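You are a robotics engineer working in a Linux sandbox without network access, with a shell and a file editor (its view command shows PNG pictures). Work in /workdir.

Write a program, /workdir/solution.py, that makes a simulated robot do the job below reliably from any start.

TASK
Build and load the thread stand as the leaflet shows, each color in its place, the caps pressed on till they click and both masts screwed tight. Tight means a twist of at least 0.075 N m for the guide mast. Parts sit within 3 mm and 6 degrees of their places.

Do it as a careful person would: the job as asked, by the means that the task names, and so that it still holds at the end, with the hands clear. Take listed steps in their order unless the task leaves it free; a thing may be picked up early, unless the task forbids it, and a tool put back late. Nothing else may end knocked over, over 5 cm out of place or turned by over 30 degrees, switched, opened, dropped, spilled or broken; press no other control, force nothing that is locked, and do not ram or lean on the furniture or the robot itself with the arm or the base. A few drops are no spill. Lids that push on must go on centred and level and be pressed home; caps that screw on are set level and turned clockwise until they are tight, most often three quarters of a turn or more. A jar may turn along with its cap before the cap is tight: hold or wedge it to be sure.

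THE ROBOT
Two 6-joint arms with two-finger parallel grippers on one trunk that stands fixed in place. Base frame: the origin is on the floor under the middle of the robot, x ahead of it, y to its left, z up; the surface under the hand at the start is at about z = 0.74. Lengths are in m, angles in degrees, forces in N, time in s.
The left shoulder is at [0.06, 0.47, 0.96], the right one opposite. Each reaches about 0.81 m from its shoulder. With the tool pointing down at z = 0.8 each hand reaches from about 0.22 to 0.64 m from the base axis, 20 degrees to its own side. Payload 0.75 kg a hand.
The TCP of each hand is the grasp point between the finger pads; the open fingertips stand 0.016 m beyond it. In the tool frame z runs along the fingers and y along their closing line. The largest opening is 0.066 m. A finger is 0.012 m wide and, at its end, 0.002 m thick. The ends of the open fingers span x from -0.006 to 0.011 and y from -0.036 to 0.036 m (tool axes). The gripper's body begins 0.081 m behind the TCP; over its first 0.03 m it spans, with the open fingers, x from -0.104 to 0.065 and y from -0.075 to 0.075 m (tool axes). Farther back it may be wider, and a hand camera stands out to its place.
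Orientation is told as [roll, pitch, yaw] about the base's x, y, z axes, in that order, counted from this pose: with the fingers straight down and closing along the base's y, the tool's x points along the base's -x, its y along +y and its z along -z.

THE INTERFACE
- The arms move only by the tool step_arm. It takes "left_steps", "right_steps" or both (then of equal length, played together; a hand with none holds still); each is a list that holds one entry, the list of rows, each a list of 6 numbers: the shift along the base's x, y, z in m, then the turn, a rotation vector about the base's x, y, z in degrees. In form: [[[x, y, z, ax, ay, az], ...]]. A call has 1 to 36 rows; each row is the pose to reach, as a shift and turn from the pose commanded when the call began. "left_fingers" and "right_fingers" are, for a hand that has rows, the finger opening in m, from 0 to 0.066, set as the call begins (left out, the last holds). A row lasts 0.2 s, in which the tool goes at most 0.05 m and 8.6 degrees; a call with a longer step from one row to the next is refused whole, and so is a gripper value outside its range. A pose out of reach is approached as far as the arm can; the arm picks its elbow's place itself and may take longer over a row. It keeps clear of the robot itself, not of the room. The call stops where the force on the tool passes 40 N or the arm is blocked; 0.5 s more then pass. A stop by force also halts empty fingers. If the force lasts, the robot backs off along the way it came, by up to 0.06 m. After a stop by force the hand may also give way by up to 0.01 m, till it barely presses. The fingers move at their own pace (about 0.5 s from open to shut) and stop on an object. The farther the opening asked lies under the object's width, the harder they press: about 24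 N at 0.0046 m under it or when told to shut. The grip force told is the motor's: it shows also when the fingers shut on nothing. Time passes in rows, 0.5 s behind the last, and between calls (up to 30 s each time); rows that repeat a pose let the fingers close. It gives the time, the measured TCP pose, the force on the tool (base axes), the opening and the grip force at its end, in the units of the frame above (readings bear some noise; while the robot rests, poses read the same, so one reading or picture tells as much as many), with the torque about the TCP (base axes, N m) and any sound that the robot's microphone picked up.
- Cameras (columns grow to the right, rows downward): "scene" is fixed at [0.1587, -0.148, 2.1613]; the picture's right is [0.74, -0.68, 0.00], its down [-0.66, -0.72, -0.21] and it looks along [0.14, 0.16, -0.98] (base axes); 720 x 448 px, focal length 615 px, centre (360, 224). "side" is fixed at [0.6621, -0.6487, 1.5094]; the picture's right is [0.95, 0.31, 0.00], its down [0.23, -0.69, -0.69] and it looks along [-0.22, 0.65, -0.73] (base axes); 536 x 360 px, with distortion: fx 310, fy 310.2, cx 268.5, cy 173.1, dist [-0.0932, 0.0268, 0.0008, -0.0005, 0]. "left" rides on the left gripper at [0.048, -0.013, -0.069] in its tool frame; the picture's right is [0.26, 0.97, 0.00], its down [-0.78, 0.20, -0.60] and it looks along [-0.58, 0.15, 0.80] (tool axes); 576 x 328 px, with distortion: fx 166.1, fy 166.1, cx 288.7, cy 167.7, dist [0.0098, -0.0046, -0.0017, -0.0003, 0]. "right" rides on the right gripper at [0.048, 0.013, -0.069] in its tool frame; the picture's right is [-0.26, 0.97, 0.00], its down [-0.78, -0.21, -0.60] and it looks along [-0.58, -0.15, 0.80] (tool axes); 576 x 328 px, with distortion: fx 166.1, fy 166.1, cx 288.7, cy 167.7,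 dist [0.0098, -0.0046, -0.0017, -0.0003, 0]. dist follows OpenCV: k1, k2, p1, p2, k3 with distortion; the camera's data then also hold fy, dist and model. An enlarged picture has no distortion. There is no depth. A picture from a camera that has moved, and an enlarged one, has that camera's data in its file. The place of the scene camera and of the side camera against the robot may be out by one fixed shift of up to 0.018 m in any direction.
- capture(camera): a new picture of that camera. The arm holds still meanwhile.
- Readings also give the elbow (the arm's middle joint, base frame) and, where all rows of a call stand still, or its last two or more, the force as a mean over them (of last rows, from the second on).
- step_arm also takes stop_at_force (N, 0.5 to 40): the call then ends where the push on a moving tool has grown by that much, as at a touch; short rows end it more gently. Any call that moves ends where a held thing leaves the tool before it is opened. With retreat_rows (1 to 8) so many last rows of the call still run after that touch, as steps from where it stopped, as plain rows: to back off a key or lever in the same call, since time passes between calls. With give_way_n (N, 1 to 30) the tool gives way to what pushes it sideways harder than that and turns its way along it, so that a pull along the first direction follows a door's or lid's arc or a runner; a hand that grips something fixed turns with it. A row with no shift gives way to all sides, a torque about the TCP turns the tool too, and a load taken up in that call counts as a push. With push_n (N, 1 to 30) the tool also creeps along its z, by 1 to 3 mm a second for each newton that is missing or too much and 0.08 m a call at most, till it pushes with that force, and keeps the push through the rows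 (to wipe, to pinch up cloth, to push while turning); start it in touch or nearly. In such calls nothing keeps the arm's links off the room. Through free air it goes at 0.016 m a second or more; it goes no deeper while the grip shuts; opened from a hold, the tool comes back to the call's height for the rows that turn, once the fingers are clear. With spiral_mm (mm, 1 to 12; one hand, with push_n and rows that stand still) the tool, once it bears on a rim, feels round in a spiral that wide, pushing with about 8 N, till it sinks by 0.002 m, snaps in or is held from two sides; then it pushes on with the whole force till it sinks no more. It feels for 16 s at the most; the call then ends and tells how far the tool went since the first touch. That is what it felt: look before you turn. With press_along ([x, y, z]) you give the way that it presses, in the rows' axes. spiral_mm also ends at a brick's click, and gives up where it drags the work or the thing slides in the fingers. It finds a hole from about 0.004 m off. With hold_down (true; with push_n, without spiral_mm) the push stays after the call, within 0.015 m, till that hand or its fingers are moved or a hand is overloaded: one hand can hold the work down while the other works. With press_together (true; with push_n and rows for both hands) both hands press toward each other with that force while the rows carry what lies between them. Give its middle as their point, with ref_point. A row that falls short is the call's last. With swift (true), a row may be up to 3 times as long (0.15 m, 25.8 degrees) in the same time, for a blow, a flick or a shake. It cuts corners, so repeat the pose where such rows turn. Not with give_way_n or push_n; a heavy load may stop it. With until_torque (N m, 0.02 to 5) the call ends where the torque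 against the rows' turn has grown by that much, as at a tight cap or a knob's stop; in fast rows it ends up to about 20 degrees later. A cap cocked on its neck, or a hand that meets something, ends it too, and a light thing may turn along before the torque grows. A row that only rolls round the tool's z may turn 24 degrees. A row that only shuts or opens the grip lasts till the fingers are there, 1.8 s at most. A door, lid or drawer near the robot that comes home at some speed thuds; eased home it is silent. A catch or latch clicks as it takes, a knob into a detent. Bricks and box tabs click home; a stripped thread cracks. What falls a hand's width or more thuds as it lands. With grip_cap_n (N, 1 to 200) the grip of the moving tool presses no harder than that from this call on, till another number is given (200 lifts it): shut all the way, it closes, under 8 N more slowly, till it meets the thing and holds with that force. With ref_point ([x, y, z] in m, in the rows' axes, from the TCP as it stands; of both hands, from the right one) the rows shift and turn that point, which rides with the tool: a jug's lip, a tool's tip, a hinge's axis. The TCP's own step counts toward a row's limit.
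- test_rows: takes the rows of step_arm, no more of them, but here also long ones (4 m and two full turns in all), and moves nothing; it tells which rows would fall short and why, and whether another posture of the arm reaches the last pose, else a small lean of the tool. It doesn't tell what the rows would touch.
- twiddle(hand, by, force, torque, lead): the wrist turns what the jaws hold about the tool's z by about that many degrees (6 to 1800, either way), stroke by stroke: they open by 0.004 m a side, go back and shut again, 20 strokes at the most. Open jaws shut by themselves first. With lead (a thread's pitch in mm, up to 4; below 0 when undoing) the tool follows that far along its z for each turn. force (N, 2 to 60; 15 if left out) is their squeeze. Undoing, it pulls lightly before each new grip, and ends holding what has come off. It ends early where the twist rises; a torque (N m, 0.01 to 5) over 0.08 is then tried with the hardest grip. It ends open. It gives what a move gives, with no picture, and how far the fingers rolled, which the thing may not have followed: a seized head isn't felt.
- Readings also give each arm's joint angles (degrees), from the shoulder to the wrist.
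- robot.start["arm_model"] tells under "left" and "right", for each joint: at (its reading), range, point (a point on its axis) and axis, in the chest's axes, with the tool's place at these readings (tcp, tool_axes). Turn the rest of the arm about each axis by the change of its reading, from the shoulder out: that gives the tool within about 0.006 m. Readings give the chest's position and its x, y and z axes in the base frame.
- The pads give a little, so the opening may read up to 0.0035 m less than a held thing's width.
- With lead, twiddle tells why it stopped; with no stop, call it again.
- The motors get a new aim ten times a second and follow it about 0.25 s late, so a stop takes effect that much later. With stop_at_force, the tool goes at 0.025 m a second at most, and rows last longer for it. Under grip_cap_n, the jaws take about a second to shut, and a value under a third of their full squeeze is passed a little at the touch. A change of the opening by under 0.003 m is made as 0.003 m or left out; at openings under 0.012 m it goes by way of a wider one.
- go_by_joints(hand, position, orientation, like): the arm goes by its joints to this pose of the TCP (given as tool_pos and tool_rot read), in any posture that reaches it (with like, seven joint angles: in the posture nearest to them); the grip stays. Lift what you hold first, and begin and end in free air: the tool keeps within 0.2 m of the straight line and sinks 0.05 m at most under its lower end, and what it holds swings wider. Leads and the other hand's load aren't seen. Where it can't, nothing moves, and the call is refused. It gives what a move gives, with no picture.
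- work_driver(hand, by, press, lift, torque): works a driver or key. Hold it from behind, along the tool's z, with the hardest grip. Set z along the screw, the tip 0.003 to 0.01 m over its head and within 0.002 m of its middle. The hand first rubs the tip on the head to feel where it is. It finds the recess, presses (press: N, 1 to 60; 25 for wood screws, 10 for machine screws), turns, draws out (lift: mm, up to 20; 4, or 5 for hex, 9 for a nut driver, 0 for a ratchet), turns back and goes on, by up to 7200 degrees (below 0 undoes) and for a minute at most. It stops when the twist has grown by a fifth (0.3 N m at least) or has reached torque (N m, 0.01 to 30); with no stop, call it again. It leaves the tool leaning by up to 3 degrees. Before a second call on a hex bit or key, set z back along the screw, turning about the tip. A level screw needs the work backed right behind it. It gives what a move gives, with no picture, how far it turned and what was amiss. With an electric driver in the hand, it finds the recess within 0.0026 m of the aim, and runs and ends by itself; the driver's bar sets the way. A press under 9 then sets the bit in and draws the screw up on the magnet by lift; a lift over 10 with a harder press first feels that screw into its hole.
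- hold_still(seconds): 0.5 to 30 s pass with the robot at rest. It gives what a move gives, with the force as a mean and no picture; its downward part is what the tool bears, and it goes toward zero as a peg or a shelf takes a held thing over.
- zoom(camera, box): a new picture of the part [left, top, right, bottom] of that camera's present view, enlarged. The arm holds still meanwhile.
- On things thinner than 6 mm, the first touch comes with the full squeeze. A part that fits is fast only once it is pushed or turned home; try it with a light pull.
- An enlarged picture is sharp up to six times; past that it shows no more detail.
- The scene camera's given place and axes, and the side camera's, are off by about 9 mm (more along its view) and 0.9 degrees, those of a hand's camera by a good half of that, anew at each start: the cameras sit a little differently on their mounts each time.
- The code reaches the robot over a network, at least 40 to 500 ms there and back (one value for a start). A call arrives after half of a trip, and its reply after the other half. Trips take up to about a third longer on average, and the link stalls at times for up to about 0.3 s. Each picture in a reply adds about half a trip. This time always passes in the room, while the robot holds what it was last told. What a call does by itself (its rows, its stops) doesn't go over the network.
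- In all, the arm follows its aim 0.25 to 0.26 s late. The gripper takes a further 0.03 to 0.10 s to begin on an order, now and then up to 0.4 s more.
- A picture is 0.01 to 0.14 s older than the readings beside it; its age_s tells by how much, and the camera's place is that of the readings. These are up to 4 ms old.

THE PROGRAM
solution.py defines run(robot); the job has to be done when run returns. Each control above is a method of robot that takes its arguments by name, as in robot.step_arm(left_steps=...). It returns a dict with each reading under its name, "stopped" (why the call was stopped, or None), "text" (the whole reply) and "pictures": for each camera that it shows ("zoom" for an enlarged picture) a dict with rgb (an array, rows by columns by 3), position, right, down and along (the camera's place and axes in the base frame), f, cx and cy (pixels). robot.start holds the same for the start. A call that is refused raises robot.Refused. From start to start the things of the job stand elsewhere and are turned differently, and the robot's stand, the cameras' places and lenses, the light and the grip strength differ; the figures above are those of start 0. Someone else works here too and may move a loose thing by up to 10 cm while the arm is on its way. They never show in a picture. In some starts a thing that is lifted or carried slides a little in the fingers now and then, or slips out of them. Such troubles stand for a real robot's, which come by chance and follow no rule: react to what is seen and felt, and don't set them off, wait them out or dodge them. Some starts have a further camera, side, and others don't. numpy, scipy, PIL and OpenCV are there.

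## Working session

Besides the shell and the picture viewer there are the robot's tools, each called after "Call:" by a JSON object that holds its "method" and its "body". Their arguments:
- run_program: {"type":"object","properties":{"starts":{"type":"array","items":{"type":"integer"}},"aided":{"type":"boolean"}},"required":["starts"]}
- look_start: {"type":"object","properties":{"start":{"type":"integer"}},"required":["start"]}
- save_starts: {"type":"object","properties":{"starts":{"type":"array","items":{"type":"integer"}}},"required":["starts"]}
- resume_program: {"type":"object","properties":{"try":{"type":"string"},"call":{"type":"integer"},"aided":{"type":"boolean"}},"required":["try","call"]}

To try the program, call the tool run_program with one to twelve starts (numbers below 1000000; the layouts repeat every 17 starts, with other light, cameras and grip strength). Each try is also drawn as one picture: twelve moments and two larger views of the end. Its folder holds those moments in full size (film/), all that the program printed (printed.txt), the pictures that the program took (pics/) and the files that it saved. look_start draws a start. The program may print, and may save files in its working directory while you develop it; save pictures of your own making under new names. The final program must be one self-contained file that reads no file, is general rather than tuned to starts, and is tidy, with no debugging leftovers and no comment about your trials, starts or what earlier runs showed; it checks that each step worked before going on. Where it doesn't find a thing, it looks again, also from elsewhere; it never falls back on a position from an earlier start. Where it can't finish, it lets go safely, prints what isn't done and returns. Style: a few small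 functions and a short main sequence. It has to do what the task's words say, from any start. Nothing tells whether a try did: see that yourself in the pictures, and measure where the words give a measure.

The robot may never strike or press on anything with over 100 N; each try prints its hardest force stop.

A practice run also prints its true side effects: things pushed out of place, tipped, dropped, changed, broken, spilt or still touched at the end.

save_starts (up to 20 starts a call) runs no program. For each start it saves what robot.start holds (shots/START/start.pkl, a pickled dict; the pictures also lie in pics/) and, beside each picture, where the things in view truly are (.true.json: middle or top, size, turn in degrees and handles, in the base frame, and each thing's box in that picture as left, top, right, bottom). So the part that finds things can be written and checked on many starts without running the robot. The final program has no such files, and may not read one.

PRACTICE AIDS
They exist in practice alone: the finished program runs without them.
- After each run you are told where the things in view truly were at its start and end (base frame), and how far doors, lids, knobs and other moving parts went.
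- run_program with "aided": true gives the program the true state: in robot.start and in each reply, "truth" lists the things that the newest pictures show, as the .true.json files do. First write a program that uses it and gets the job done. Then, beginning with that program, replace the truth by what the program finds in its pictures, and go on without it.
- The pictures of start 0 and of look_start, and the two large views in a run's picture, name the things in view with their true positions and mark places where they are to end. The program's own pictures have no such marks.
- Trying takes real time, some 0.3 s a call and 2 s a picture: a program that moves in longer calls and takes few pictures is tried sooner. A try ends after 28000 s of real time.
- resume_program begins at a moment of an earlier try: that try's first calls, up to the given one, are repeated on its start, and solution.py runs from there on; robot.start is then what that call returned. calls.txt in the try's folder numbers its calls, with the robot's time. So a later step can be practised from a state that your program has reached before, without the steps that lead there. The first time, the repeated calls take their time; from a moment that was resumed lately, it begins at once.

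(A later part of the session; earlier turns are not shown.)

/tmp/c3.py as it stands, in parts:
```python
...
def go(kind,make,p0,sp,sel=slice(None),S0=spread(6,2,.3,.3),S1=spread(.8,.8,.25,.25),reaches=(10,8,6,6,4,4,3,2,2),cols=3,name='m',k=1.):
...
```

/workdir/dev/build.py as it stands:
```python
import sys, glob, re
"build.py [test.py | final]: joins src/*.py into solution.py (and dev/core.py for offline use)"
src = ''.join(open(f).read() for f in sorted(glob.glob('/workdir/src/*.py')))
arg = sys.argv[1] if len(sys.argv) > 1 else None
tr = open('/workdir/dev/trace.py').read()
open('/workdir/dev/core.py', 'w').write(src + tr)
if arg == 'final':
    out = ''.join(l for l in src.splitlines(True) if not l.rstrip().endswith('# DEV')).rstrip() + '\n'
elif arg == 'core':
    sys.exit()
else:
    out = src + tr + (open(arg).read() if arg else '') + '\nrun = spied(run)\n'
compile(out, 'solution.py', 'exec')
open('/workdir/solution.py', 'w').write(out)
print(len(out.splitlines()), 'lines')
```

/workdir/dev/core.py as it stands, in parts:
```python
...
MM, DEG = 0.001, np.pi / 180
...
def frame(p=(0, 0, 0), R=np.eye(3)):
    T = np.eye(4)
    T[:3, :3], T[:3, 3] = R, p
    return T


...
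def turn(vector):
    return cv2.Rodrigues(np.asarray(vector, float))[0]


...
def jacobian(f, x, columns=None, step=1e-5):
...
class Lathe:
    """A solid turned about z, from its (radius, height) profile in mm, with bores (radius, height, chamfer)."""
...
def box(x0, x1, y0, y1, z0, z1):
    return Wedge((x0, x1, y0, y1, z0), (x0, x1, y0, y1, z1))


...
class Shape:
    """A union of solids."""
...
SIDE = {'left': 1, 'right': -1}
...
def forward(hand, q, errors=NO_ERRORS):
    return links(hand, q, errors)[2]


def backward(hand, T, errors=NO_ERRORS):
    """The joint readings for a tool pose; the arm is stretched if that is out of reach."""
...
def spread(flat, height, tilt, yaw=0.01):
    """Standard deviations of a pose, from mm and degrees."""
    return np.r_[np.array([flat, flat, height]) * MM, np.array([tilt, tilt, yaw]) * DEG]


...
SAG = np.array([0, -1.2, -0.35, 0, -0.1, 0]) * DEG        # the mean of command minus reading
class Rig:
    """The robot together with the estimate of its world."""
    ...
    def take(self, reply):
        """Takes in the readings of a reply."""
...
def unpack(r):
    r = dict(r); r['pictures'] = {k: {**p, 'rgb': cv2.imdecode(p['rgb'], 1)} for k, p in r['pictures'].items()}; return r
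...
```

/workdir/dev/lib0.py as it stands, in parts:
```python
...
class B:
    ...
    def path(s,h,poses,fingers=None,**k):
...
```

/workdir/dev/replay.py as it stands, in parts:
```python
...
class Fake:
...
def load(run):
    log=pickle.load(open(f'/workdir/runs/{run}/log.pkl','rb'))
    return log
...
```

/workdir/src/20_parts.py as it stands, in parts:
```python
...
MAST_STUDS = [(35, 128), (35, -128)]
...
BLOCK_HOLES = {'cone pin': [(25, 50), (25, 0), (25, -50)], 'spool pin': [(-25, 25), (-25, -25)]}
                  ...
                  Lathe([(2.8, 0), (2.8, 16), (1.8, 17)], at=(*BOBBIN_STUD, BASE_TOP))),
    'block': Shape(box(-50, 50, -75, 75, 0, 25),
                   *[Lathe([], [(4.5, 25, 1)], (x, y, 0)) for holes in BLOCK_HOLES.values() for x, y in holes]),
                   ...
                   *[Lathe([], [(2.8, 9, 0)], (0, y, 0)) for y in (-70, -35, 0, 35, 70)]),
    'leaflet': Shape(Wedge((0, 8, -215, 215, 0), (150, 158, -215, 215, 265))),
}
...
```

View /workdir/pics/m.png

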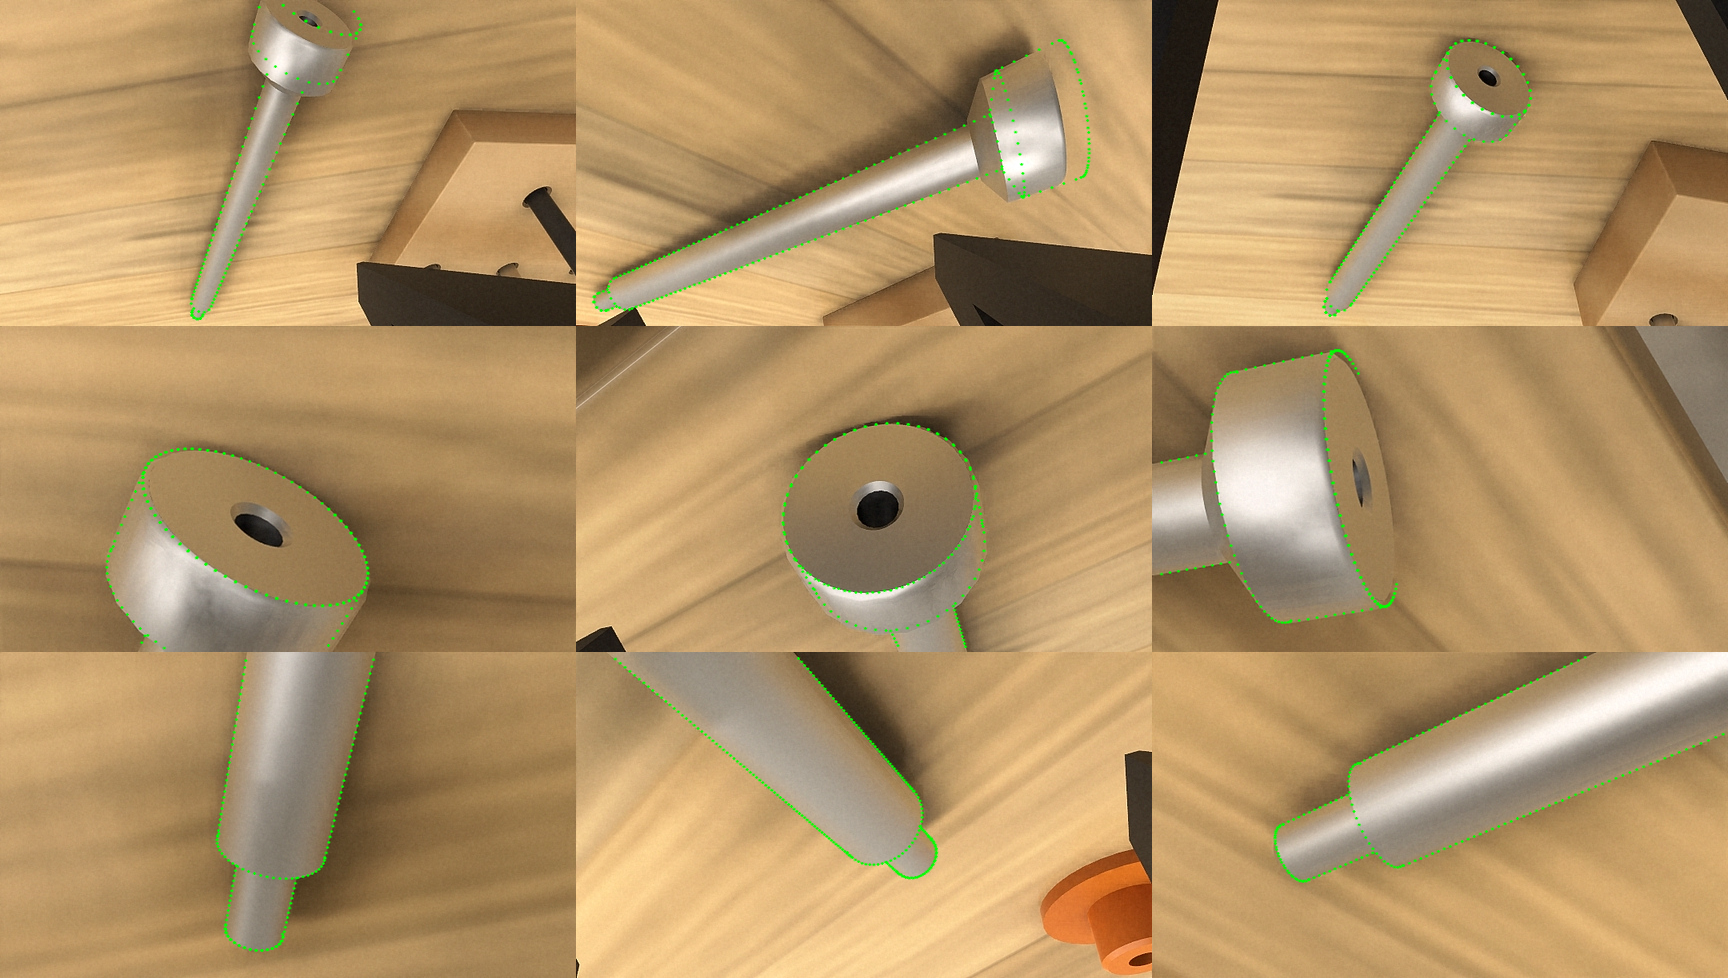

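View /workdir/pics/m8.png

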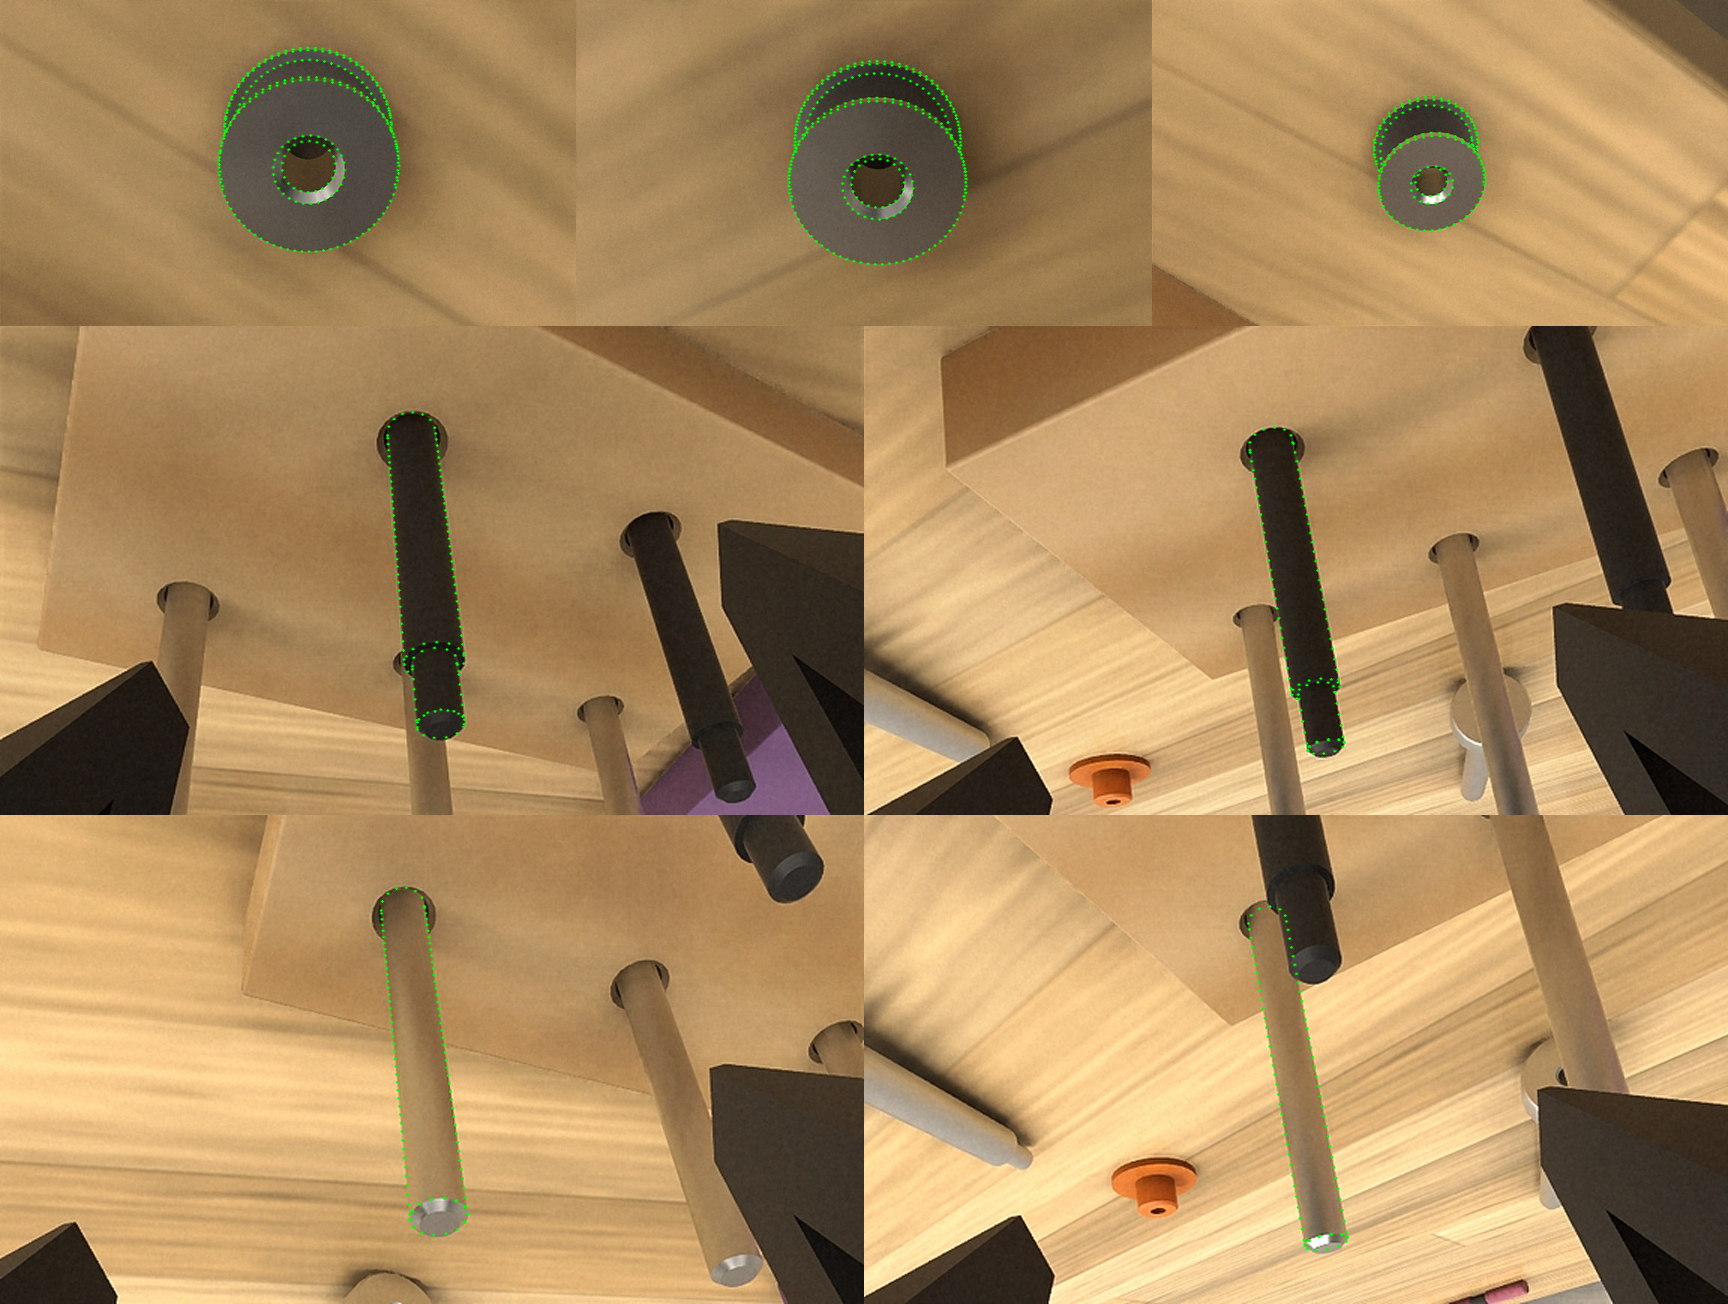

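View /workdir/pics/m9.png

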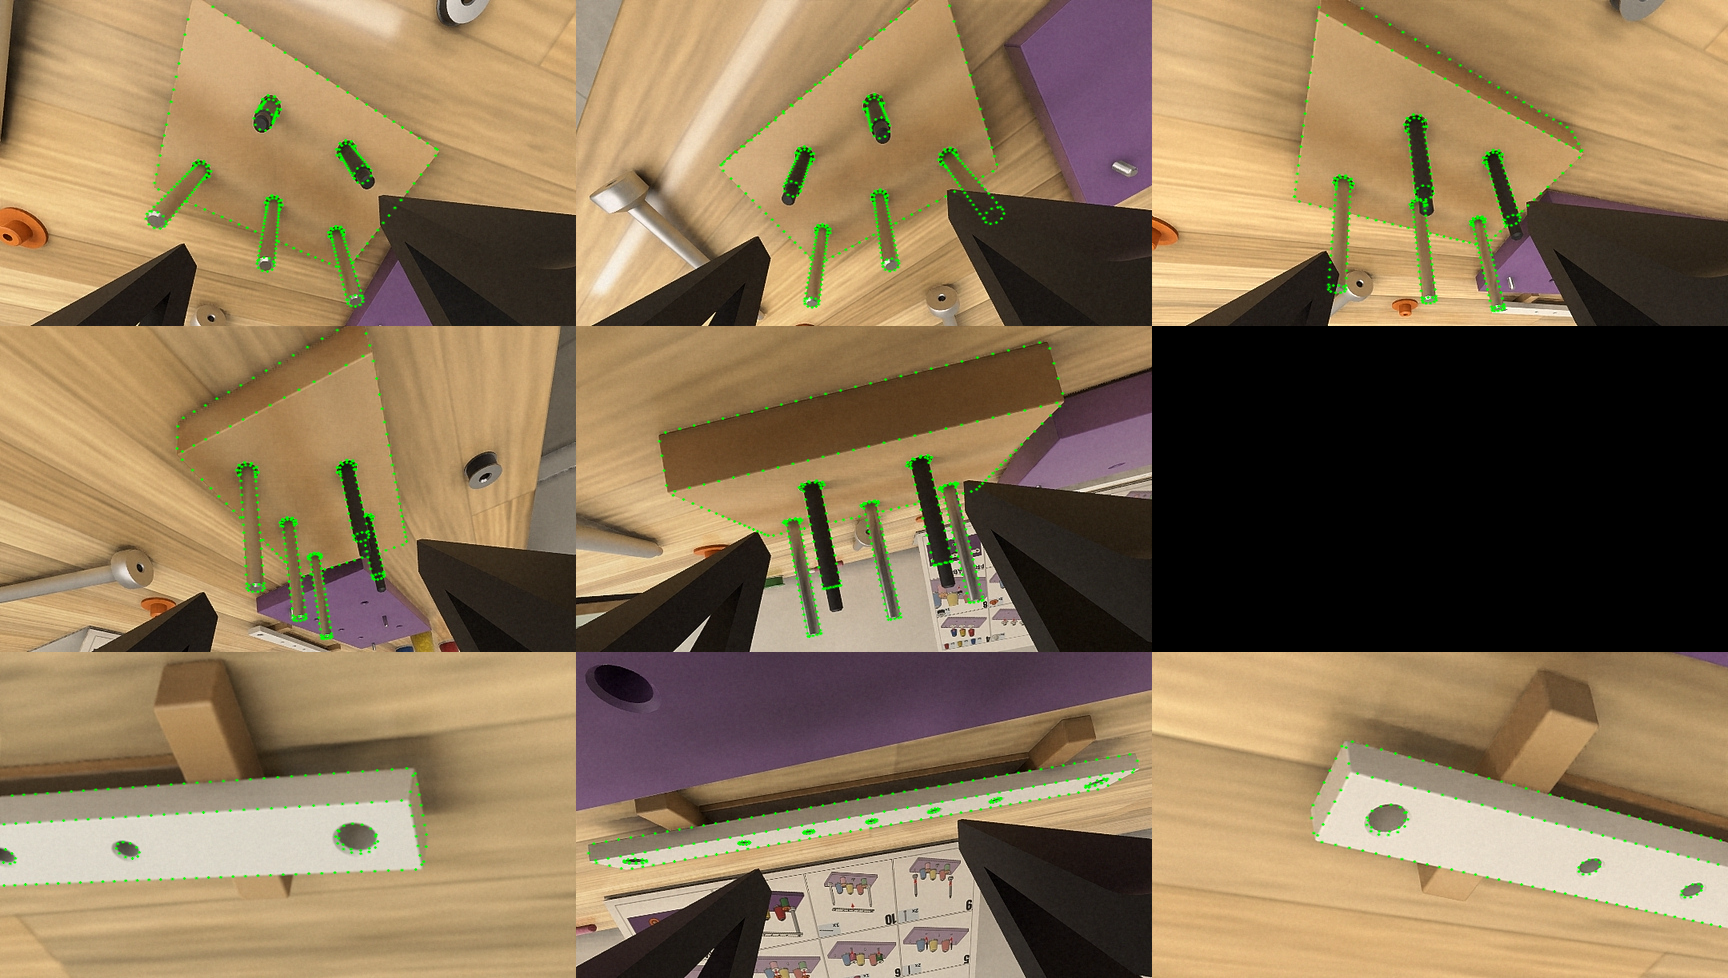

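```bash
cd /tmp; cat > c5.py <<'E'
from c3 import *
k=sys.argv[1:]
for L in (168,171):
  go('mast',lambda p,e:Shape(Lathe([(p[0],0),(p[0],p[2]),(p[3],p[4]),(p[3],p[7]-p[5]),(p[6],p[7]-p[5]),(p[6],p[7]-p[8]),(p[6]-p[8],p[7])],[(p[9],0,-p[10])],(p[11],p[12],p[13]))),[16,0,14,7,20,14,4,L,1,3.2,1,0,0,0],[.5,0,2,.2,3,1,.2,3,0,1,.5,1,1,1],name='m',S0=spread(2,4,.5,.1),S1=spread(1,1,.2,.2),sel=slice(2,None),reaches=(8,6,6,4,4,3,3,2,2))
go('spool pin',lambda p,e:Shape(Lathe([(p[0],19),(p[0],p[1]),(p[2],p[1]),(p[2],76-p[3]),(p[2]-p[3],76)],[],(p[6],p[7],0))),[4,66,3,1,1,0,0,0],[.01,2,.5,0,0,0,1,1],name='m3',S0=spread(2,2,.5,.1),S1=spread(1.5,1.5,.5,.2),sel=slice(-2,None),k=1.5,cols=2,reaches=(4,3,3,2,2))
go('cone pin',lambda p,e:Shape(Lathe([(p[0],19),(p[0],90-p[1]),(p[0]-p[1],90)],[],(p[3],p[4],0))),[4,1.2,1,0,0],[.01,.5,0,1,1],name='m5',S0=spread(2,2,.5,.1),S1=spread(1.5,1.5,.5,.2),sel=slice(-2,None),k=1.5,cols=2,reaches=(4,3,3,2,2))
E
python3 c5.py | grep -v first; cd /workdir/pics; python3 -c "
import cv2,numpy as np
a=[cv2.imread(n+'.png') for n in ('m','m3','m5')]
cv2.imwrite('m8.png',np.vstack([a[0][:652],a[1][250:],a[2][250:]]))"
```

```text
sd [0.04 0.   0.04 0.02 0.05 0.06 0.02 0.46 0.   0.03 0.03 0.09 0.16 0.13]
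mast [ 16.01   0.    13.33   7.05  18.74  14.56   4.03 173.73   1.     3.44   1.01   0.52   0.18  -0.05]
[-0.5 0.4 -0.9] [0.2 -0.2 0.0] 0.83
[-0.5 0.6 -1.9] [0.3 0.2 0.0] 0.79
[0.3 0.9 0.0] [0.2 -0.3 -0.0] 0.81
[1.6 -0.3 -0.9] [0.0 -0.7 -0.0] 0.47
[-0.7 -0.4 -1.2] [-0.2 0.1 -0.0] 0.54
[-1.2 0.0 -1.8] [0.4 -0.4 0.0] 0.68
[-0.1 -0.8 -1.5] [-0.1 0.1 -0.0] 0.92
[-0.6 -1.2 0.1] [-0.2 0.3 -0.0] 0.94
[0.0 -0.5 -0.5] [0.0 0.0 -0.0] 0.91
sd [0.03 0.   0.03 0.02 0.05 0.06 0.02 0.43 0.   0.04 0.03 0.19 0.11 0.13]
mast [ 15.88   0.    13.22   7.    18.57  14.45   4.   174.84   1.     3.5    1.02  -0.23  -0.1   -2.45]
[0.8 0.9 -4.0] [0.1 0.0 -0.0] 0.58
[-0.5 0.0 0.7] [0.3 0.1 -0.0] 0.83
[0.2 0.6 1.7] [0.0 0.0 -0.0] 0.79
[1.1 -0.2 1.0] [0.0 -0.8 -0.0] 0.47
[-1.2 0.2 -1.7] [-0.2 -0.2 -0.0] 0.33
[-1.4 -0.3 0.4] [0.4 -0.4 0.0] 0.68
[-0.2 -0.6 -0.9] [-0.1 0.1 0.0] 0.92
[-0.4 -0.6 0.4] [-0.2 0.2 0.0] 0.95
[0.0 -0.7 0.3] [0.0 0.0 0.0] 0.91
sd [0.01 0.09 0.03 0.   0.   0.   0.68 0.6 ]
spool pin [ 4.   64.89  3.    1.    1.    0.   -0.11 -0.13]
[-0.1 0.5 0.1] [-0.2 0.1 0.0] 0.85
[0.0 -0.2 -0.4] [-0.2 0.1 0.0] 0.76
sd [0.01 0.07 0.   0.68 0.66]
cone pin [ 4.    1.26  1.   -0.11  0.03]
[-0.2 0.4 0.3] [-0.3 0.3 0.0] 0.86
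[0.3 -0.5 -0.0] [-0.3 0.1 0.0] 0.83
```

View /workdir/pics/m8.png

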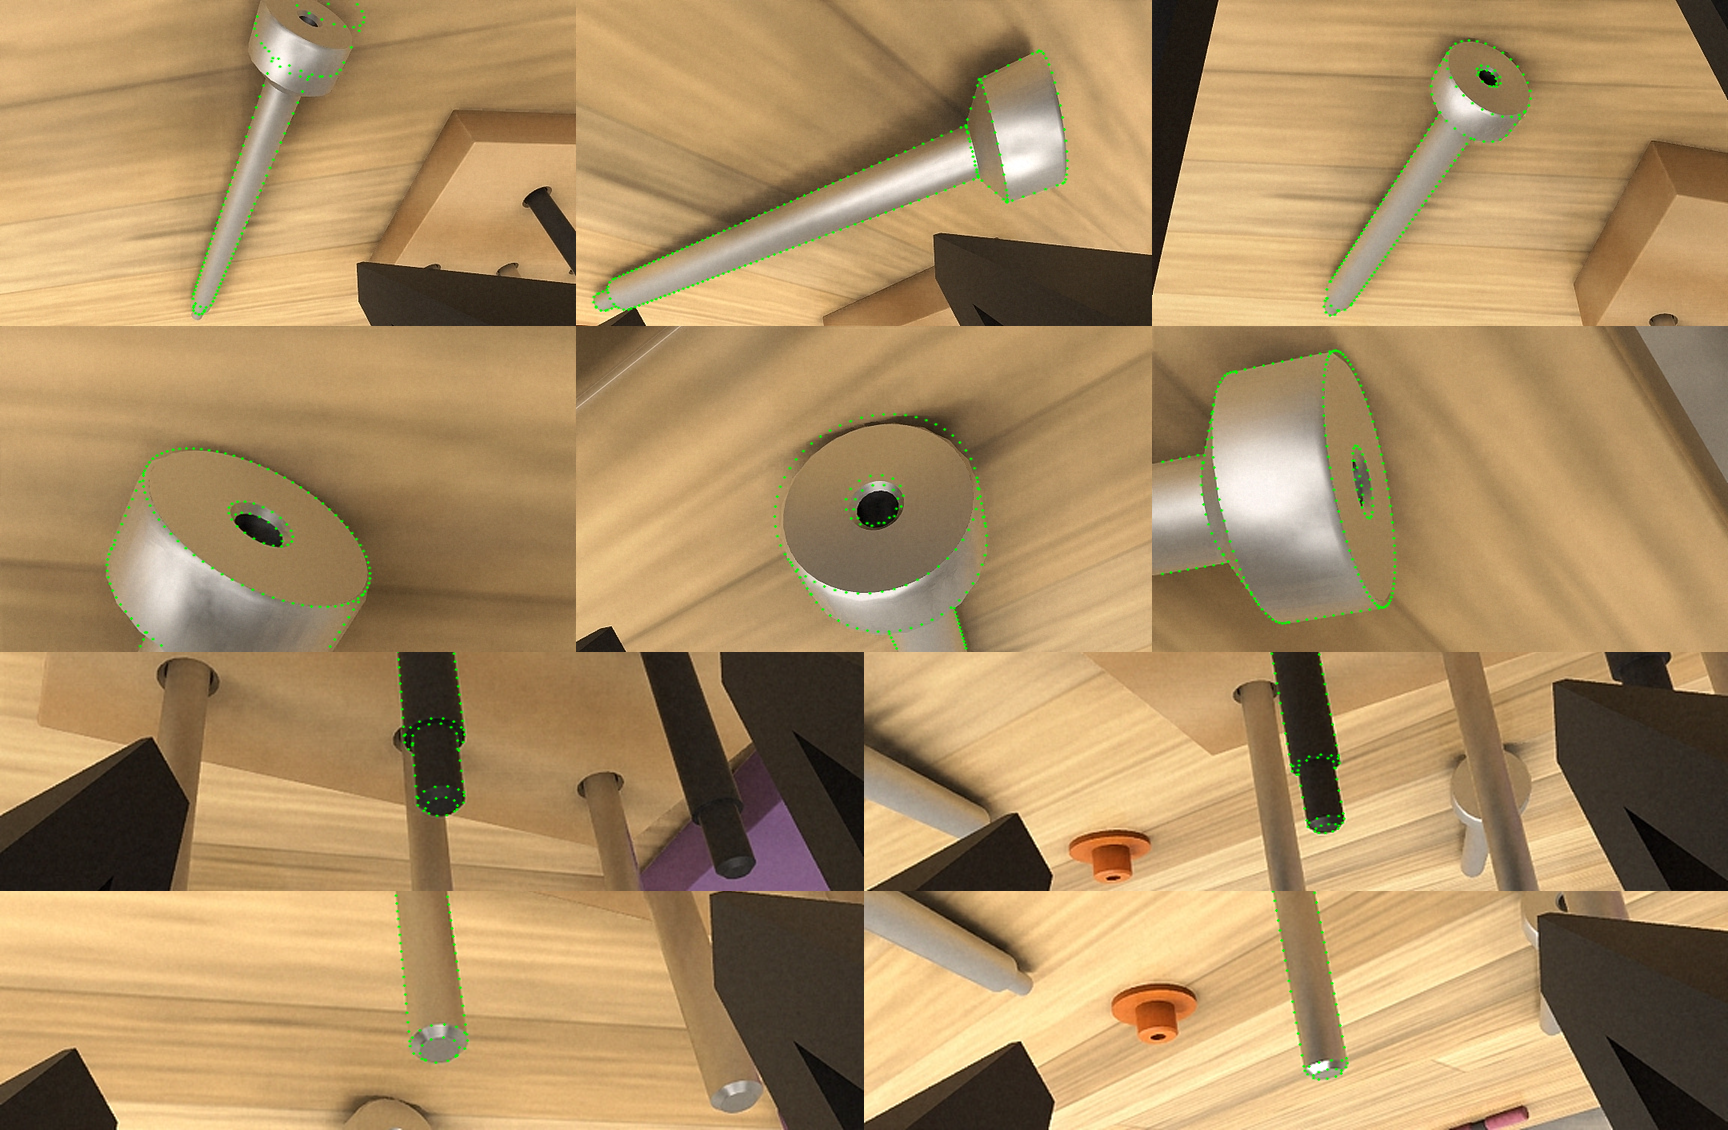

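```bash
cd /workdir; python3 - <<'E'
p='src/20_parts.py'; s=open(p).read()
a=s.index("    'block': Shape"); b=s.index("    'leaflet'")
s=s[:a]+'''    'block': Shape(box(-50, 50, -75, 75, 0, 24),
                   *[Lathe([], [(5.6, 24, 0)], (x, y, 0)) for holes in BLOCK_HOLES.values() for x, y in holes]),
    'cone pin': Shape(Lathe([(2.8, 0), (4, 1.2), (4, 88.8), (2.8, 90)])),
    'spool pin': Shape(Lathe([(2.8, 0), (4, 1.2), (4, 65), (3, 65), (3, 75), (2, 76)])),
    'seat': Shape(Lathe([(23, 0), (23, 4), (12.5, 4), (8.85, 32)], [(4.25, 32, 0)])),
    'cone': Shape(Lathe([(21.4, 0), (21.6, 3.8), (16.5, 59.6), (13, 65), (8.65, 65), (8.05, 70)], [(5.85, 70, 0)])),
    'reel': Shape(Lathe([(17, 0), (17, 3), (15.7, 3), (15.7, 47), (17, 47), (17, 50)], [(4.3, 50, 1)])),
    'cap': Shape(Lathe([(18, 0), (18, 3), (8.5, 3), (8.5, 15), (7.5, 16)], [(3.2, 16, 0)])),
    'bobbin': Shape(Lathe([(10.4, 0), (10.4, 0.8), (9.3, 0.8), (9.3, 10.9), (10.4, 10.9), (10.4, 11.7)], [(3.1, 11.7, 1)])),
    'mast': Shape(Lathe([(16, 0), (16, 13.4), (7, 18.8), (7, 160), (4, 160), (4, 173), (3, 174)], [(3.3, 0, -1)])),
    'guide': Shape(box(-11, 11, -142, 142, 0, 8.6), *[Lathe([], [(4.4, 8.6, 0.5)], (0, y, 0)) for _, y in MAST_STUDS],
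                   *[Lathe([], [(2.85, 8.6, 0)], (0, y, 0)) for y in (-70, -35, 0, 35, 70)]),
'''+s[b:]
open(p,'w').write(s)
E
python3 dev/build.py core
cat > /tmp/k1.py <<'E'
import sys; sys.path.insert(0,'/workdir/dev')
from bundle import *
def torques(h,q,r):
    T=forward(h,q)
    _,J=jacobian(lambda q:np.r_[forward(h,q)[:3,3],Rotation.from_matrix(forward(h,q)[:3,:3]@T[:3,:3].T).as_rotvec()],q)
    return J.T@np.r_[r[h+'_ft_force'],r[h+'_torque']]
for run in sys.argv[1:]:
  log=load(run); rig=Rig(Fake(unpack(log[0][2]))); w=rig.world
  cmd={h:forward(h,w.q[h]+SAG) for h in SIDE}; D={h:[] for h in SIDE}
  for n,a,r in log[1:]:
    if n!='step_arm': continue
    rig.take(r)
    for h in SIDE:
        if h+'_steps' in a:
            x=np.array(a[h+'_steps'][0][-1]); cmd[h]=frame(cmd[h][:3,3]+x[:3],turn(x[3:]*DEG)@cmd[h][:3,:3])
            D[h].append(np.r_[(backward(h,cmd[h])-w.q[h])/DEG,torques(h,w.q[h],r),w.q[h]/DEG])
  for h in SIDE:
    d=np.array(D[h])
    if len(d)<5: continue
    print(run,h); print(d[:28])
    for j in range(6):
        A=np.c_[d[:,j]*DEG,np.ones(len(d))]; k=np.linalg.lstsq(A,d[:,6+j],rcond=None)[0]; print(j,k,'res',(d[:,6+j]-A@k).std().round(3),'sd',d[:,6+j].std().round(3))
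E
python3 /tmp/k1.py 015_start28 016_start28 | cut -c1-170
```

```text
015_start28 left
[[  0.22  -0.42   0.16  -0.57  -0.64   0.68  -0.77  -2.93  -2.49  -0.19  -0.72  -0.03 -41.6   35.45  82.13   0.37  32.92  -0.48]
 [  0.19  -0.28  -1.16  -0.05   0.34   0.35  -0.05   1.52   4.28  -0.07   2.17  -0.04 -41.56  35.29  83.51  -0.14  31.9   -0.11]
 [  0.24  -0.38  -1.01  -0.19   0.15   0.56  -0.14   1.13   4.04  -0.18   2.11  -0.12 -41.48  35.49  83.29  -0.12  32.02  -0.32]
 [  0.3   -0.39  -0.81  -0.35  -0.03   0.85   0.11   0.64   3.88  -0.1    2.13  -0.09 -41.77  35.48  82.97  -0.04  32.15  -0.63]
 [  0.11  -0.56  -0.5   -0.1   -0.25   0.5    0.46   0.35   3.46  -0.01   1.96  -0.07 -41.55  35.75  82.64  -0.15  32.3   -0.26]
 [  0.11  -0.11  -1.27  -0.11   0.46   0.37   0.33   1.06   3.99  -0.05   2.11  -0.09 -41.45  35.31  83.34  -0.24  31.55  -0.1 ]
 [  0.25  -0.27  -1.11  -0.47   0.14   0.97   0.11   1.61   4.62  -0.12   2.35  -0.13 -41.7   35.45  83.17   0.18  31.88  -0.67]
 [  0.12  -0.17  -1.22   0.21   0.19   0.17   0.05   0.75   3.69  -0.09   1.97  -0.09 -41.63  35.33  83.35  -0.36  31.71   0.28]
 [  0.29  -0.18  -1.26  -0.42   0.29   0.74  -0.27   0.91   3.93  -0.1    2.1   -0.03 -41.66  35.42  83.42   0.25  31.76  -0.09]
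 [  0.28  -0.29  -1.18  -0.36   0.28   0.83   0.07   1.05   4.2   -0.15   2.21  -0.13 -41.48  35.67  83.36   0.07  31.77  -0.13]
 [  0.24  -0.45  -0.96  -0.38   0.19   0.75  -0.52   0.47   3.29  -0.21   1.82  -0.09 -41.56  35.87  83.19   0.16  31.74  -0.1 ]
 [  0.35  -0.48  -1.02  -0.47   0.27   0.97  -0.58   1.47   4.33  -0.2    2.19  -0.08 -41.71  35.78  83.42   0.2   31.69  -0.35]
 [  0.35  -0.4   -1.11  -0.64   0.38   0.79  -0.24   0.81   3.87  -0.15   2.08  -0.09 -41.56  35.84  83.57   0.16  31.59  -0.1 ]
 [  0.2   -0.39  -0.96  -0.15   0.18   0.47  -0.51   0.33   3.3   -0.12   1.83  -0.02 -41.31  35.76  83.61  -0.47  31.73   0.31]
 [  0.17  -0.46  -0.99  -0.47   0.15   0.46   0.01   1.02   4.08  -0.08   2.14  -0.06 -41.27  36.04  83.64  -0.22  31.72   0.21]
 [  0.2   -0.61  -0.74  -0.4    0.     0.56  -0.08   0.78   3.89  -0.1    2.07  -0.07 -41.43  36.25  83.45  -0.15  31.8    0.28]
 [  0.25  -0.52  -0.91  -0.54   0.23   0.79   0.15   0.9    3.96  -0.11   2.12  -0.11 -41.51  36.32  83.58  -0.09  31.6    0.16]
 [  0.15  -0.48  -0.8   -0.2    0.13   0.38  -0.27   1.02   4.03  -0.14   2.13  -0.09 -41.4   36.22  83.33  -0.56  31.74   0.66]
 [  0.25  -0.34  -1.15  -0.53   0.35   0.45  -0.02   1.27   4.36  -0.09   2.27  -0.07 -41.5   35.97  83.78  -0.37  31.45   0.66]
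 [  0.24  -0.39  -1.14  -0.04   0.26   0.52  -0.36   0.46   3.88  -0.17   2.14  -0.11 -41.73  36.06  83.71  -0.84  31.53   0.61]
 [  0.24  -0.25  -1.42  -0.2    0.64   0.5    0.01   0.79   3.89  -0.11   2.12  -0.09 -41.66  35.84  84.13  -0.61  31.23   0.74]
 [  0.16  -0.2   -1.35  -0.27   0.41   0.67  -0.26   1.72   4.88  -0.13   2.48  -0.09 -41.5   35.88  84.07  -0.68  31.45   0.5 ]
 [  0.18  -0.43  -0.9   -0.73   0.05   0.96   0.16   0.46   3.57   0.01   1.97   0.01 -41.66  36.13  83.56  -0.33  31.71   0.23]
 [  0.31  -0.41  -1.12  -0.62   0.33   0.89  -0.06   1.21   4.28  -0.12   2.3   -0.09 -41.75  36.25  83.77  -0.33  31.58   0.41]
 [  0.23  -0.31  -1.17  -0.55   0.38   0.69  -0.16   1.05   4.25  -0.13   2.26  -0.08 -41.91  36.28  83.86  -0.35  31.56   0.64]
 [  0.34  -0.26  -1.3   -0.42   0.55   0.92  -0.47  -0.06   3.44  -0.17   1.96  -0.05 -41.98  36.19  83.8   -0.49  31.31   0.52]
 [  0.33  -0.41  -0.85  -0.41   0.06   0.66  -0.62   0.83   4.03  -0.21   2.16  -0.09 -42.01  36.34  83.26  -0.56  31.8    0.64]
 [  0.16  -0.26  -1.13  -0.16   0.42   0.48   0.63   0.67   3.86   0.02   2.12  -0.1  -41.81  36.18  83.42  -1.05  31.5    0.8 ]]
0 [-52.17   0.05] res 0.297 sd 0.303
1 [-15.49  -0.1 ] res 1.172 sd 1.182
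2 [-303.16   -1.63] res 1.177 sd 2.433
3 [-1.03 -0.06] res 0.082 sd 0.082
4 [89.62  0.79] res 1.2 sd 1.255
5 [-2.97  0.  ] res 0.057 sd 0.059
016_start28 left
[[   0.05   -1.05    0.02   -0.31    0.03    0.53   -0.01   -0.32   -3.14    0.01   -1.26   -0.01  -90.22  -36.25  130.03    0.11   84.62   -0.33]
 [   0.34   -0.21   -1.25   -0.36   -0.03    0.39   -0.53    0.09    3.52   -0.17    2.34   -0.04  -46.2    30.2    90.42    0.2    34.68    0.02]
 [  -0.18   -0.56   -0.71    0.37   -0.01   -0.27    1.85    1.16    4.37   -0.24    2.93   -0.04  -56.81   40.91   70.19   23.36   58.89  -76.85]
 [   0.28   -2.73   -0.13   -0.56    0.18    0.3     1.33   -0.49   -4.24   -0.25   -2.91    0.03  -34.04   39.08   74.03  -27.45   54.49   64.62]
 [  -0.07   -0.19    0.08   -0.13    0.5     0.29    0.19   -1.91   -2.      0.08    0.48   -0.07  -52.3    25.33  120.18  135.32   18.41 -154.41]
 [   0.1    -0.48    0.4    -0.34   -0.54    0.36   -0.21   -1.48   -1.62   -0.08   -0.33    0.02  -40.83   26.13  109.52   -1.96   43.85   -3.72]
 [   0.12   -0.15   -0.12   -0.4     0.23    0.19   -0.49   -1.56   -1.02   -0.13    0.08    0.06  -38.02   21.99  112.77   -8.68   42.46   64.08]
 [   0.18   -1.96    0.12   -1.     -0.14    1.17    0.17    0.79   -2.24   -0.04   -1.1    -0.05  -40.77   -2.51  138.36   -3.52   17.95   -2.19]
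 [  -0.01   -0.29   -0.46    1.03   -0.24   -0.79    1.14   -0.47    2.28   -0.48    1.27   -0.08  -56.91   22.65  131.1    78.75   27.45 -133.94]
 [   0.13    0.05   -0.77    0.23    0.6    -0.31   -0.67   -0.37    2.09    0.73    0.52    0.04  -13.17   21.7   141.31 -104.     43.53  154.34]
 [   0.13   -0.06   -0.71    0.39    0.61   -0.39   -0.68   -0.75    1.81    0.64    0.74    0.02  -13.18   21.81  141.25 -104.16   43.51  154.42]
 [  -0.11   -0.53    0.43   -0.04   -0.34   -0.3    -0.1    -1.85   -1.95   -0.1    -0.47   -0.01  -34.02   31.27   91.32   -2.56   56.46   -3.11]
 [   0.13   -0.17   -0.09   -0.02    0.23   -0.04   -0.37   -1.97   -2.02   -0.14   -0.41    0.04  -31.6    27.23   94.72   -7.62   55.25   61.84]
 [   0.06   -0.17    0.03   -1.35   -0.27    1.29    0.54   -1.86   -1.89    0.01   -0.47   -0.04  -34.12   14.98  121.47   -3.7    18.13   -2.29]
 [  -0.07   -0.34    0.29    0.77   -0.44   -0.67   -0.24   -1.8    -1.92    0.3    -0.11   -0.05  -48.84   23.04  118.72   59.67   30.61 -110.63]
 [   0.06   -0.16    0.14   -0.27    0.12    0.05    0.49   -1.95   -2.28   -0.61    0.38    0.07   -5.32   15.22  133.41  -87.8    42.46  133.32]
 [  -0.09   -0.5     0.12   -0.03   -0.3    -0.13    0.47   -2.19   -2.09    0.03   -0.87   -0.04   -8.62   54.63   46.28   -2.23   78.82   -4.39]
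 [   0.26   -0.38   -0.55   -0.56    0.33    0.41    0.35   -2.59   -2.56   -0.     -1.07    0.01   -6.7    50.47   54.27   -6.44   72.32   58.75]
 [   0.07   -0.46    0.22   -0.68   -0.33    0.58   -0.46   -1.78   -1.86   -0.     -0.55    0.09   -8.64   32.61   93.17   -2.93   28.48   -3.05]
 [  -0.04   -0.43    0.18    0.41   -0.5    -0.13   -0.11   -1.78   -1.46    0.21   -0.14   -0.06  -20.6    36.01   92.33   43.69   37.62  -90.12]
 [   0.23   -0.23   -0.17   -0.37    0.36    0.44   -0.01   -1.68   -0.82   -0.11    0.5     0.09    9.4    33.13  107.34  -85.83   35.79  119.19]
 [  -0.02   -0.41    0.17   -0.38   -0.37    0.23    0.05   -2.5    -2.37    0.1    -0.71    0.1   -37.59   35.55   91.51   -2.25   27.67   -4.52]
 [  -0.06   -0.34    0.15    0.28   -0.15   -0.23    0.13   -1.76   -1.53    0.4     0.4     0.05  -53.95   31.21  110.95   89.17   32.45 -130.09]
 [   0.04   -0.45   -0.02    0.22   -0.06   -0.34   -0.05   -2.79   -2.55    0.04   -0.83    0.05  -50.86   42.95   77.32   -2.15   34.62   -3.55]
 [  -0.02   -0.41   -0.75    0.82   -0.01   -0.6     1.03   -0.71    2.28   -0.49    1.19   -0.04  -62.98   43.     93.07   81.58   29.64 -117.42]
 [   0.16   -0.3    -0.15   -0.46   -0.16    0.24   -0.04   -2.45   -2.32    0.06   -0.75    0.08  -41.46   41.93   79.13   -1.64   33.76   -3.94]
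 [  -0.03   -0.32   -0.88    0.31   -0.26    0.12    0.98   -1.07    1.95   -0.46    1.31   -0.08  -53.68   42.38   94.75   83.5    29.71 -119.93]
 [   0.26   -2.42    0.08   -1.4    -0.23    1.55   -0.52    0.95   -2.83    0.02   -1.25    0.07  -29.35   17.15  108.96   -1.22   13.52   -4.5 ]]
0 [-100.35    0.27] res 0.574 sd 0.617
1 [-47.86  -1.7 ] res 0.906 sd 1.06
2 [-232.7    -1.65] res 1.36 sd 2.177
3 [ 0.2  -0.01] res 0.299 sd 0.299
4 [ 6.5 -0.1] res 1.184 sd 1.185
5 [1.21 0.  ] res 0.055 sd 0.056
016_start28 right
[[  -0.37   -1.59   -0.2     0.22    0.59   -0.74   -0.06   -0.22   -2.71    0.01   -1.83    0.03   90.24  -35.72  130.21    0.19   84.6     0.42]
 [  -0.15   -0.73   -0.62    0.1    -0.55   -0.09    0.19   -0.11    2.77    0.04    1.89    0.03   44.29   28.3    94.03    0.23   33.77   -0.48]
 [   0.24   -0.78   -0.46   -0.67    0.26    0.39   -1.4     0.55    2.69    0.14    1.7     0.03   56.83   37.48   77.29  -25.72   53.46   76.88]
 [  -0.46   -2.91    0.05    1.23    0.16   -1.06   -0.64    0.21   -3.71    0.32   -2.48   -0.03   33.05   35.34   81.81   27.62   48.81  -70.11]
 [  -0.06   -0.5    -0.28    0.4     0.66   -0.38    0.11   -1.7     0.11    0.06    0.01    0.06   52.16   23.82  124.47 -141.08   20.49  156.72]
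 [  -0.17   -0.7     0.3    -0.09   -0.38    0.19    0.34   -1.68   -1.75    0.11   -0.3     0.01   47.96   19.19  119.8     1.63   37.9     0.47]
 [   0.1    -0.61    0.41   -0.89   -0.33    0.97   -0.47   -1.73   -1.57   -0.11   -0.16    0.06   51.62   18.15  121.61   -6.37   35.51   70.31]
 [  -0.76   -1.99    0.06    2.27    0.11   -3.06   -0.15    0.34   -2.21    0.04   -1.07    0.07   49.29  -15.73  147.11   -2.47   19.62    6.17]
 [  -0.6    -0.3    -0.11   -0.42    0.75    0.32    0.15   -1.64   -1.72    0.4     0.43   -0.05   18.8     2.46  143.54   63.08   34.75 -121.16]
 [  50.62   18.13    5.22 -122.06    7.66  219.42   -0.26   -1.08   -1.24    0.16   -0.17    0.04   35.05    0.09  144.43   24.4    37.7   -51.81]
 [  31.32   13.96   -0.31  -68.29   17.38  132.74    0.34   -2.5    -2.17    0.14   -0.41    0.01   -0.23   33.26   98.85    2.21   45.7    -1.08]
 [  20.87   37.62  -54.17  -26.68   66.62   73.62   -0.36   -1.77   -1.79   -0.14   -0.4     0.01    2.31   31.83  101.73   -4.35   41.59   66.31]
 [  38.91   26.37  -10.41  -83.29   56.1   166.65    0.37    0.72   -2.28    0.08   -1.06    0.01   -0.12    5.45  129.57    2.43   16.86   -1.02]
 [  36.48   23.05   12.28 -221.77   50.85  -39.7     0.62   -0.89    0.84   -0.16    0.95   -0.03  -15.79   25.48  123.03   73.21   28.39 -120.2 ]
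 [   8.68   43.48  -50.31   23.98   60.17 -315.57    1.24    0.66   -2.15   -0.48   -1.62    0.05   44.5     3.95  141.61  -72.25   49.23  138.06]
 [  42.84   23.3    -7.14  -64.48   29.72  148.36    0.35   -1.45   -1.6     0.06   -0.24   -0.05    8.16   11.36  132.08    0.32   33.56    0.2 ]
 [  26.14   36.14  -40.91  -18.12   60.07   85.87   -0.17   -1.2    -1.38   -0.04   -0.16    0.04   11.55   10.05  134.73   -6.41   30.36   69.51]
 [  56.01   46.39  -19.03  -63.07   62.39 -186.65    0.02    0.25   -2.16    0.1    -0.91    0.09    8.95  -20.66  157.38   -4.     14.62    6.81]
 [  70.64   48.33    6.78 -209.25   65.86    5.33   -0.08   -1.15   -1.24    0.22    0.44   -0.05  -21.64    6.26  151.82   79.9    30.72 -142.85]
 [  51.01   56.21  -47.    -41.47   57.15 -164.95   -0.14   -0.77   -0.68   -0.04   -0.18    0.03   16.42   -5.79  154.24    3.45   41.67    1.29]
 [  28.33   51.03  -55.48  -71.99   52.6   165.04    0.37   -1.4    -1.05    0.15    0.07    0.01   31.24   14.98  107.43    1.25   55.36    1.12]
 [  12.45   71.34  -99.7   -46.03  105.31  109.21   -0.38   -1.64   -1.55   -0.16   -0.1    -0.     34.94   13.09  111.01   -3.3    51.32   66.78]
 [  31.01   60.91  -67.15  -68.74   91.28 -157.75    0.24   -1.77   -2.04   -0.03   -0.53   -0.06   31.27   -2.24  139.49    0.41   14.61    2.22]
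 [  54.66   40.19  -15.76 -161.7    45.09  -12.84   -0.5    -1.44   -1.79    0.37   -0.05    0.02    2.64    0.56  136.96   54.83   38.41 -108.67]
 [  -3.57   73.67 -132.44   34.28   99.49 -311.56   -1.15   -0.52    1.97    0.67    0.68    0.01   63.22   19.55  143.75  -97.74   42.55  160.41]
 [   3.84   24.27  -36.6   -24.48   88.1  -243.17   -2.01    0.07    2.56    0.27    2.76    0.01   55.1    63.08   47.91  -52.51   43.04   79.93]
 [  41.73   54.96  -52.4   -53.22   72.25 -160.18    0.09   -1.06   -0.98    0.1    -0.      0.02   19.06    1.4   146.22    1.19   29.26    1.11]
 [   4.84   68.25  -91.17   52.74   96.03 -274.31    0.03   -0.65   -0.67   -0.1     0.39    0.02   46.92    1.41  160.71  -79.99   25.65  145.68]]
0 [ 0.28 -0.16] res 0.539 sd 0.549
1 [-0.47 -0.72] res 0.921 sd 0.946
2 [-0.2  -1.27] res 1.475 sd 1.483
3 [-0.02  0.02] res 0.214 sd 0.215
4 [ 0.34 -0.45] res 0.92 sd 0.947
5 [-0.    0.01] res 0.039 sd 0.04
```

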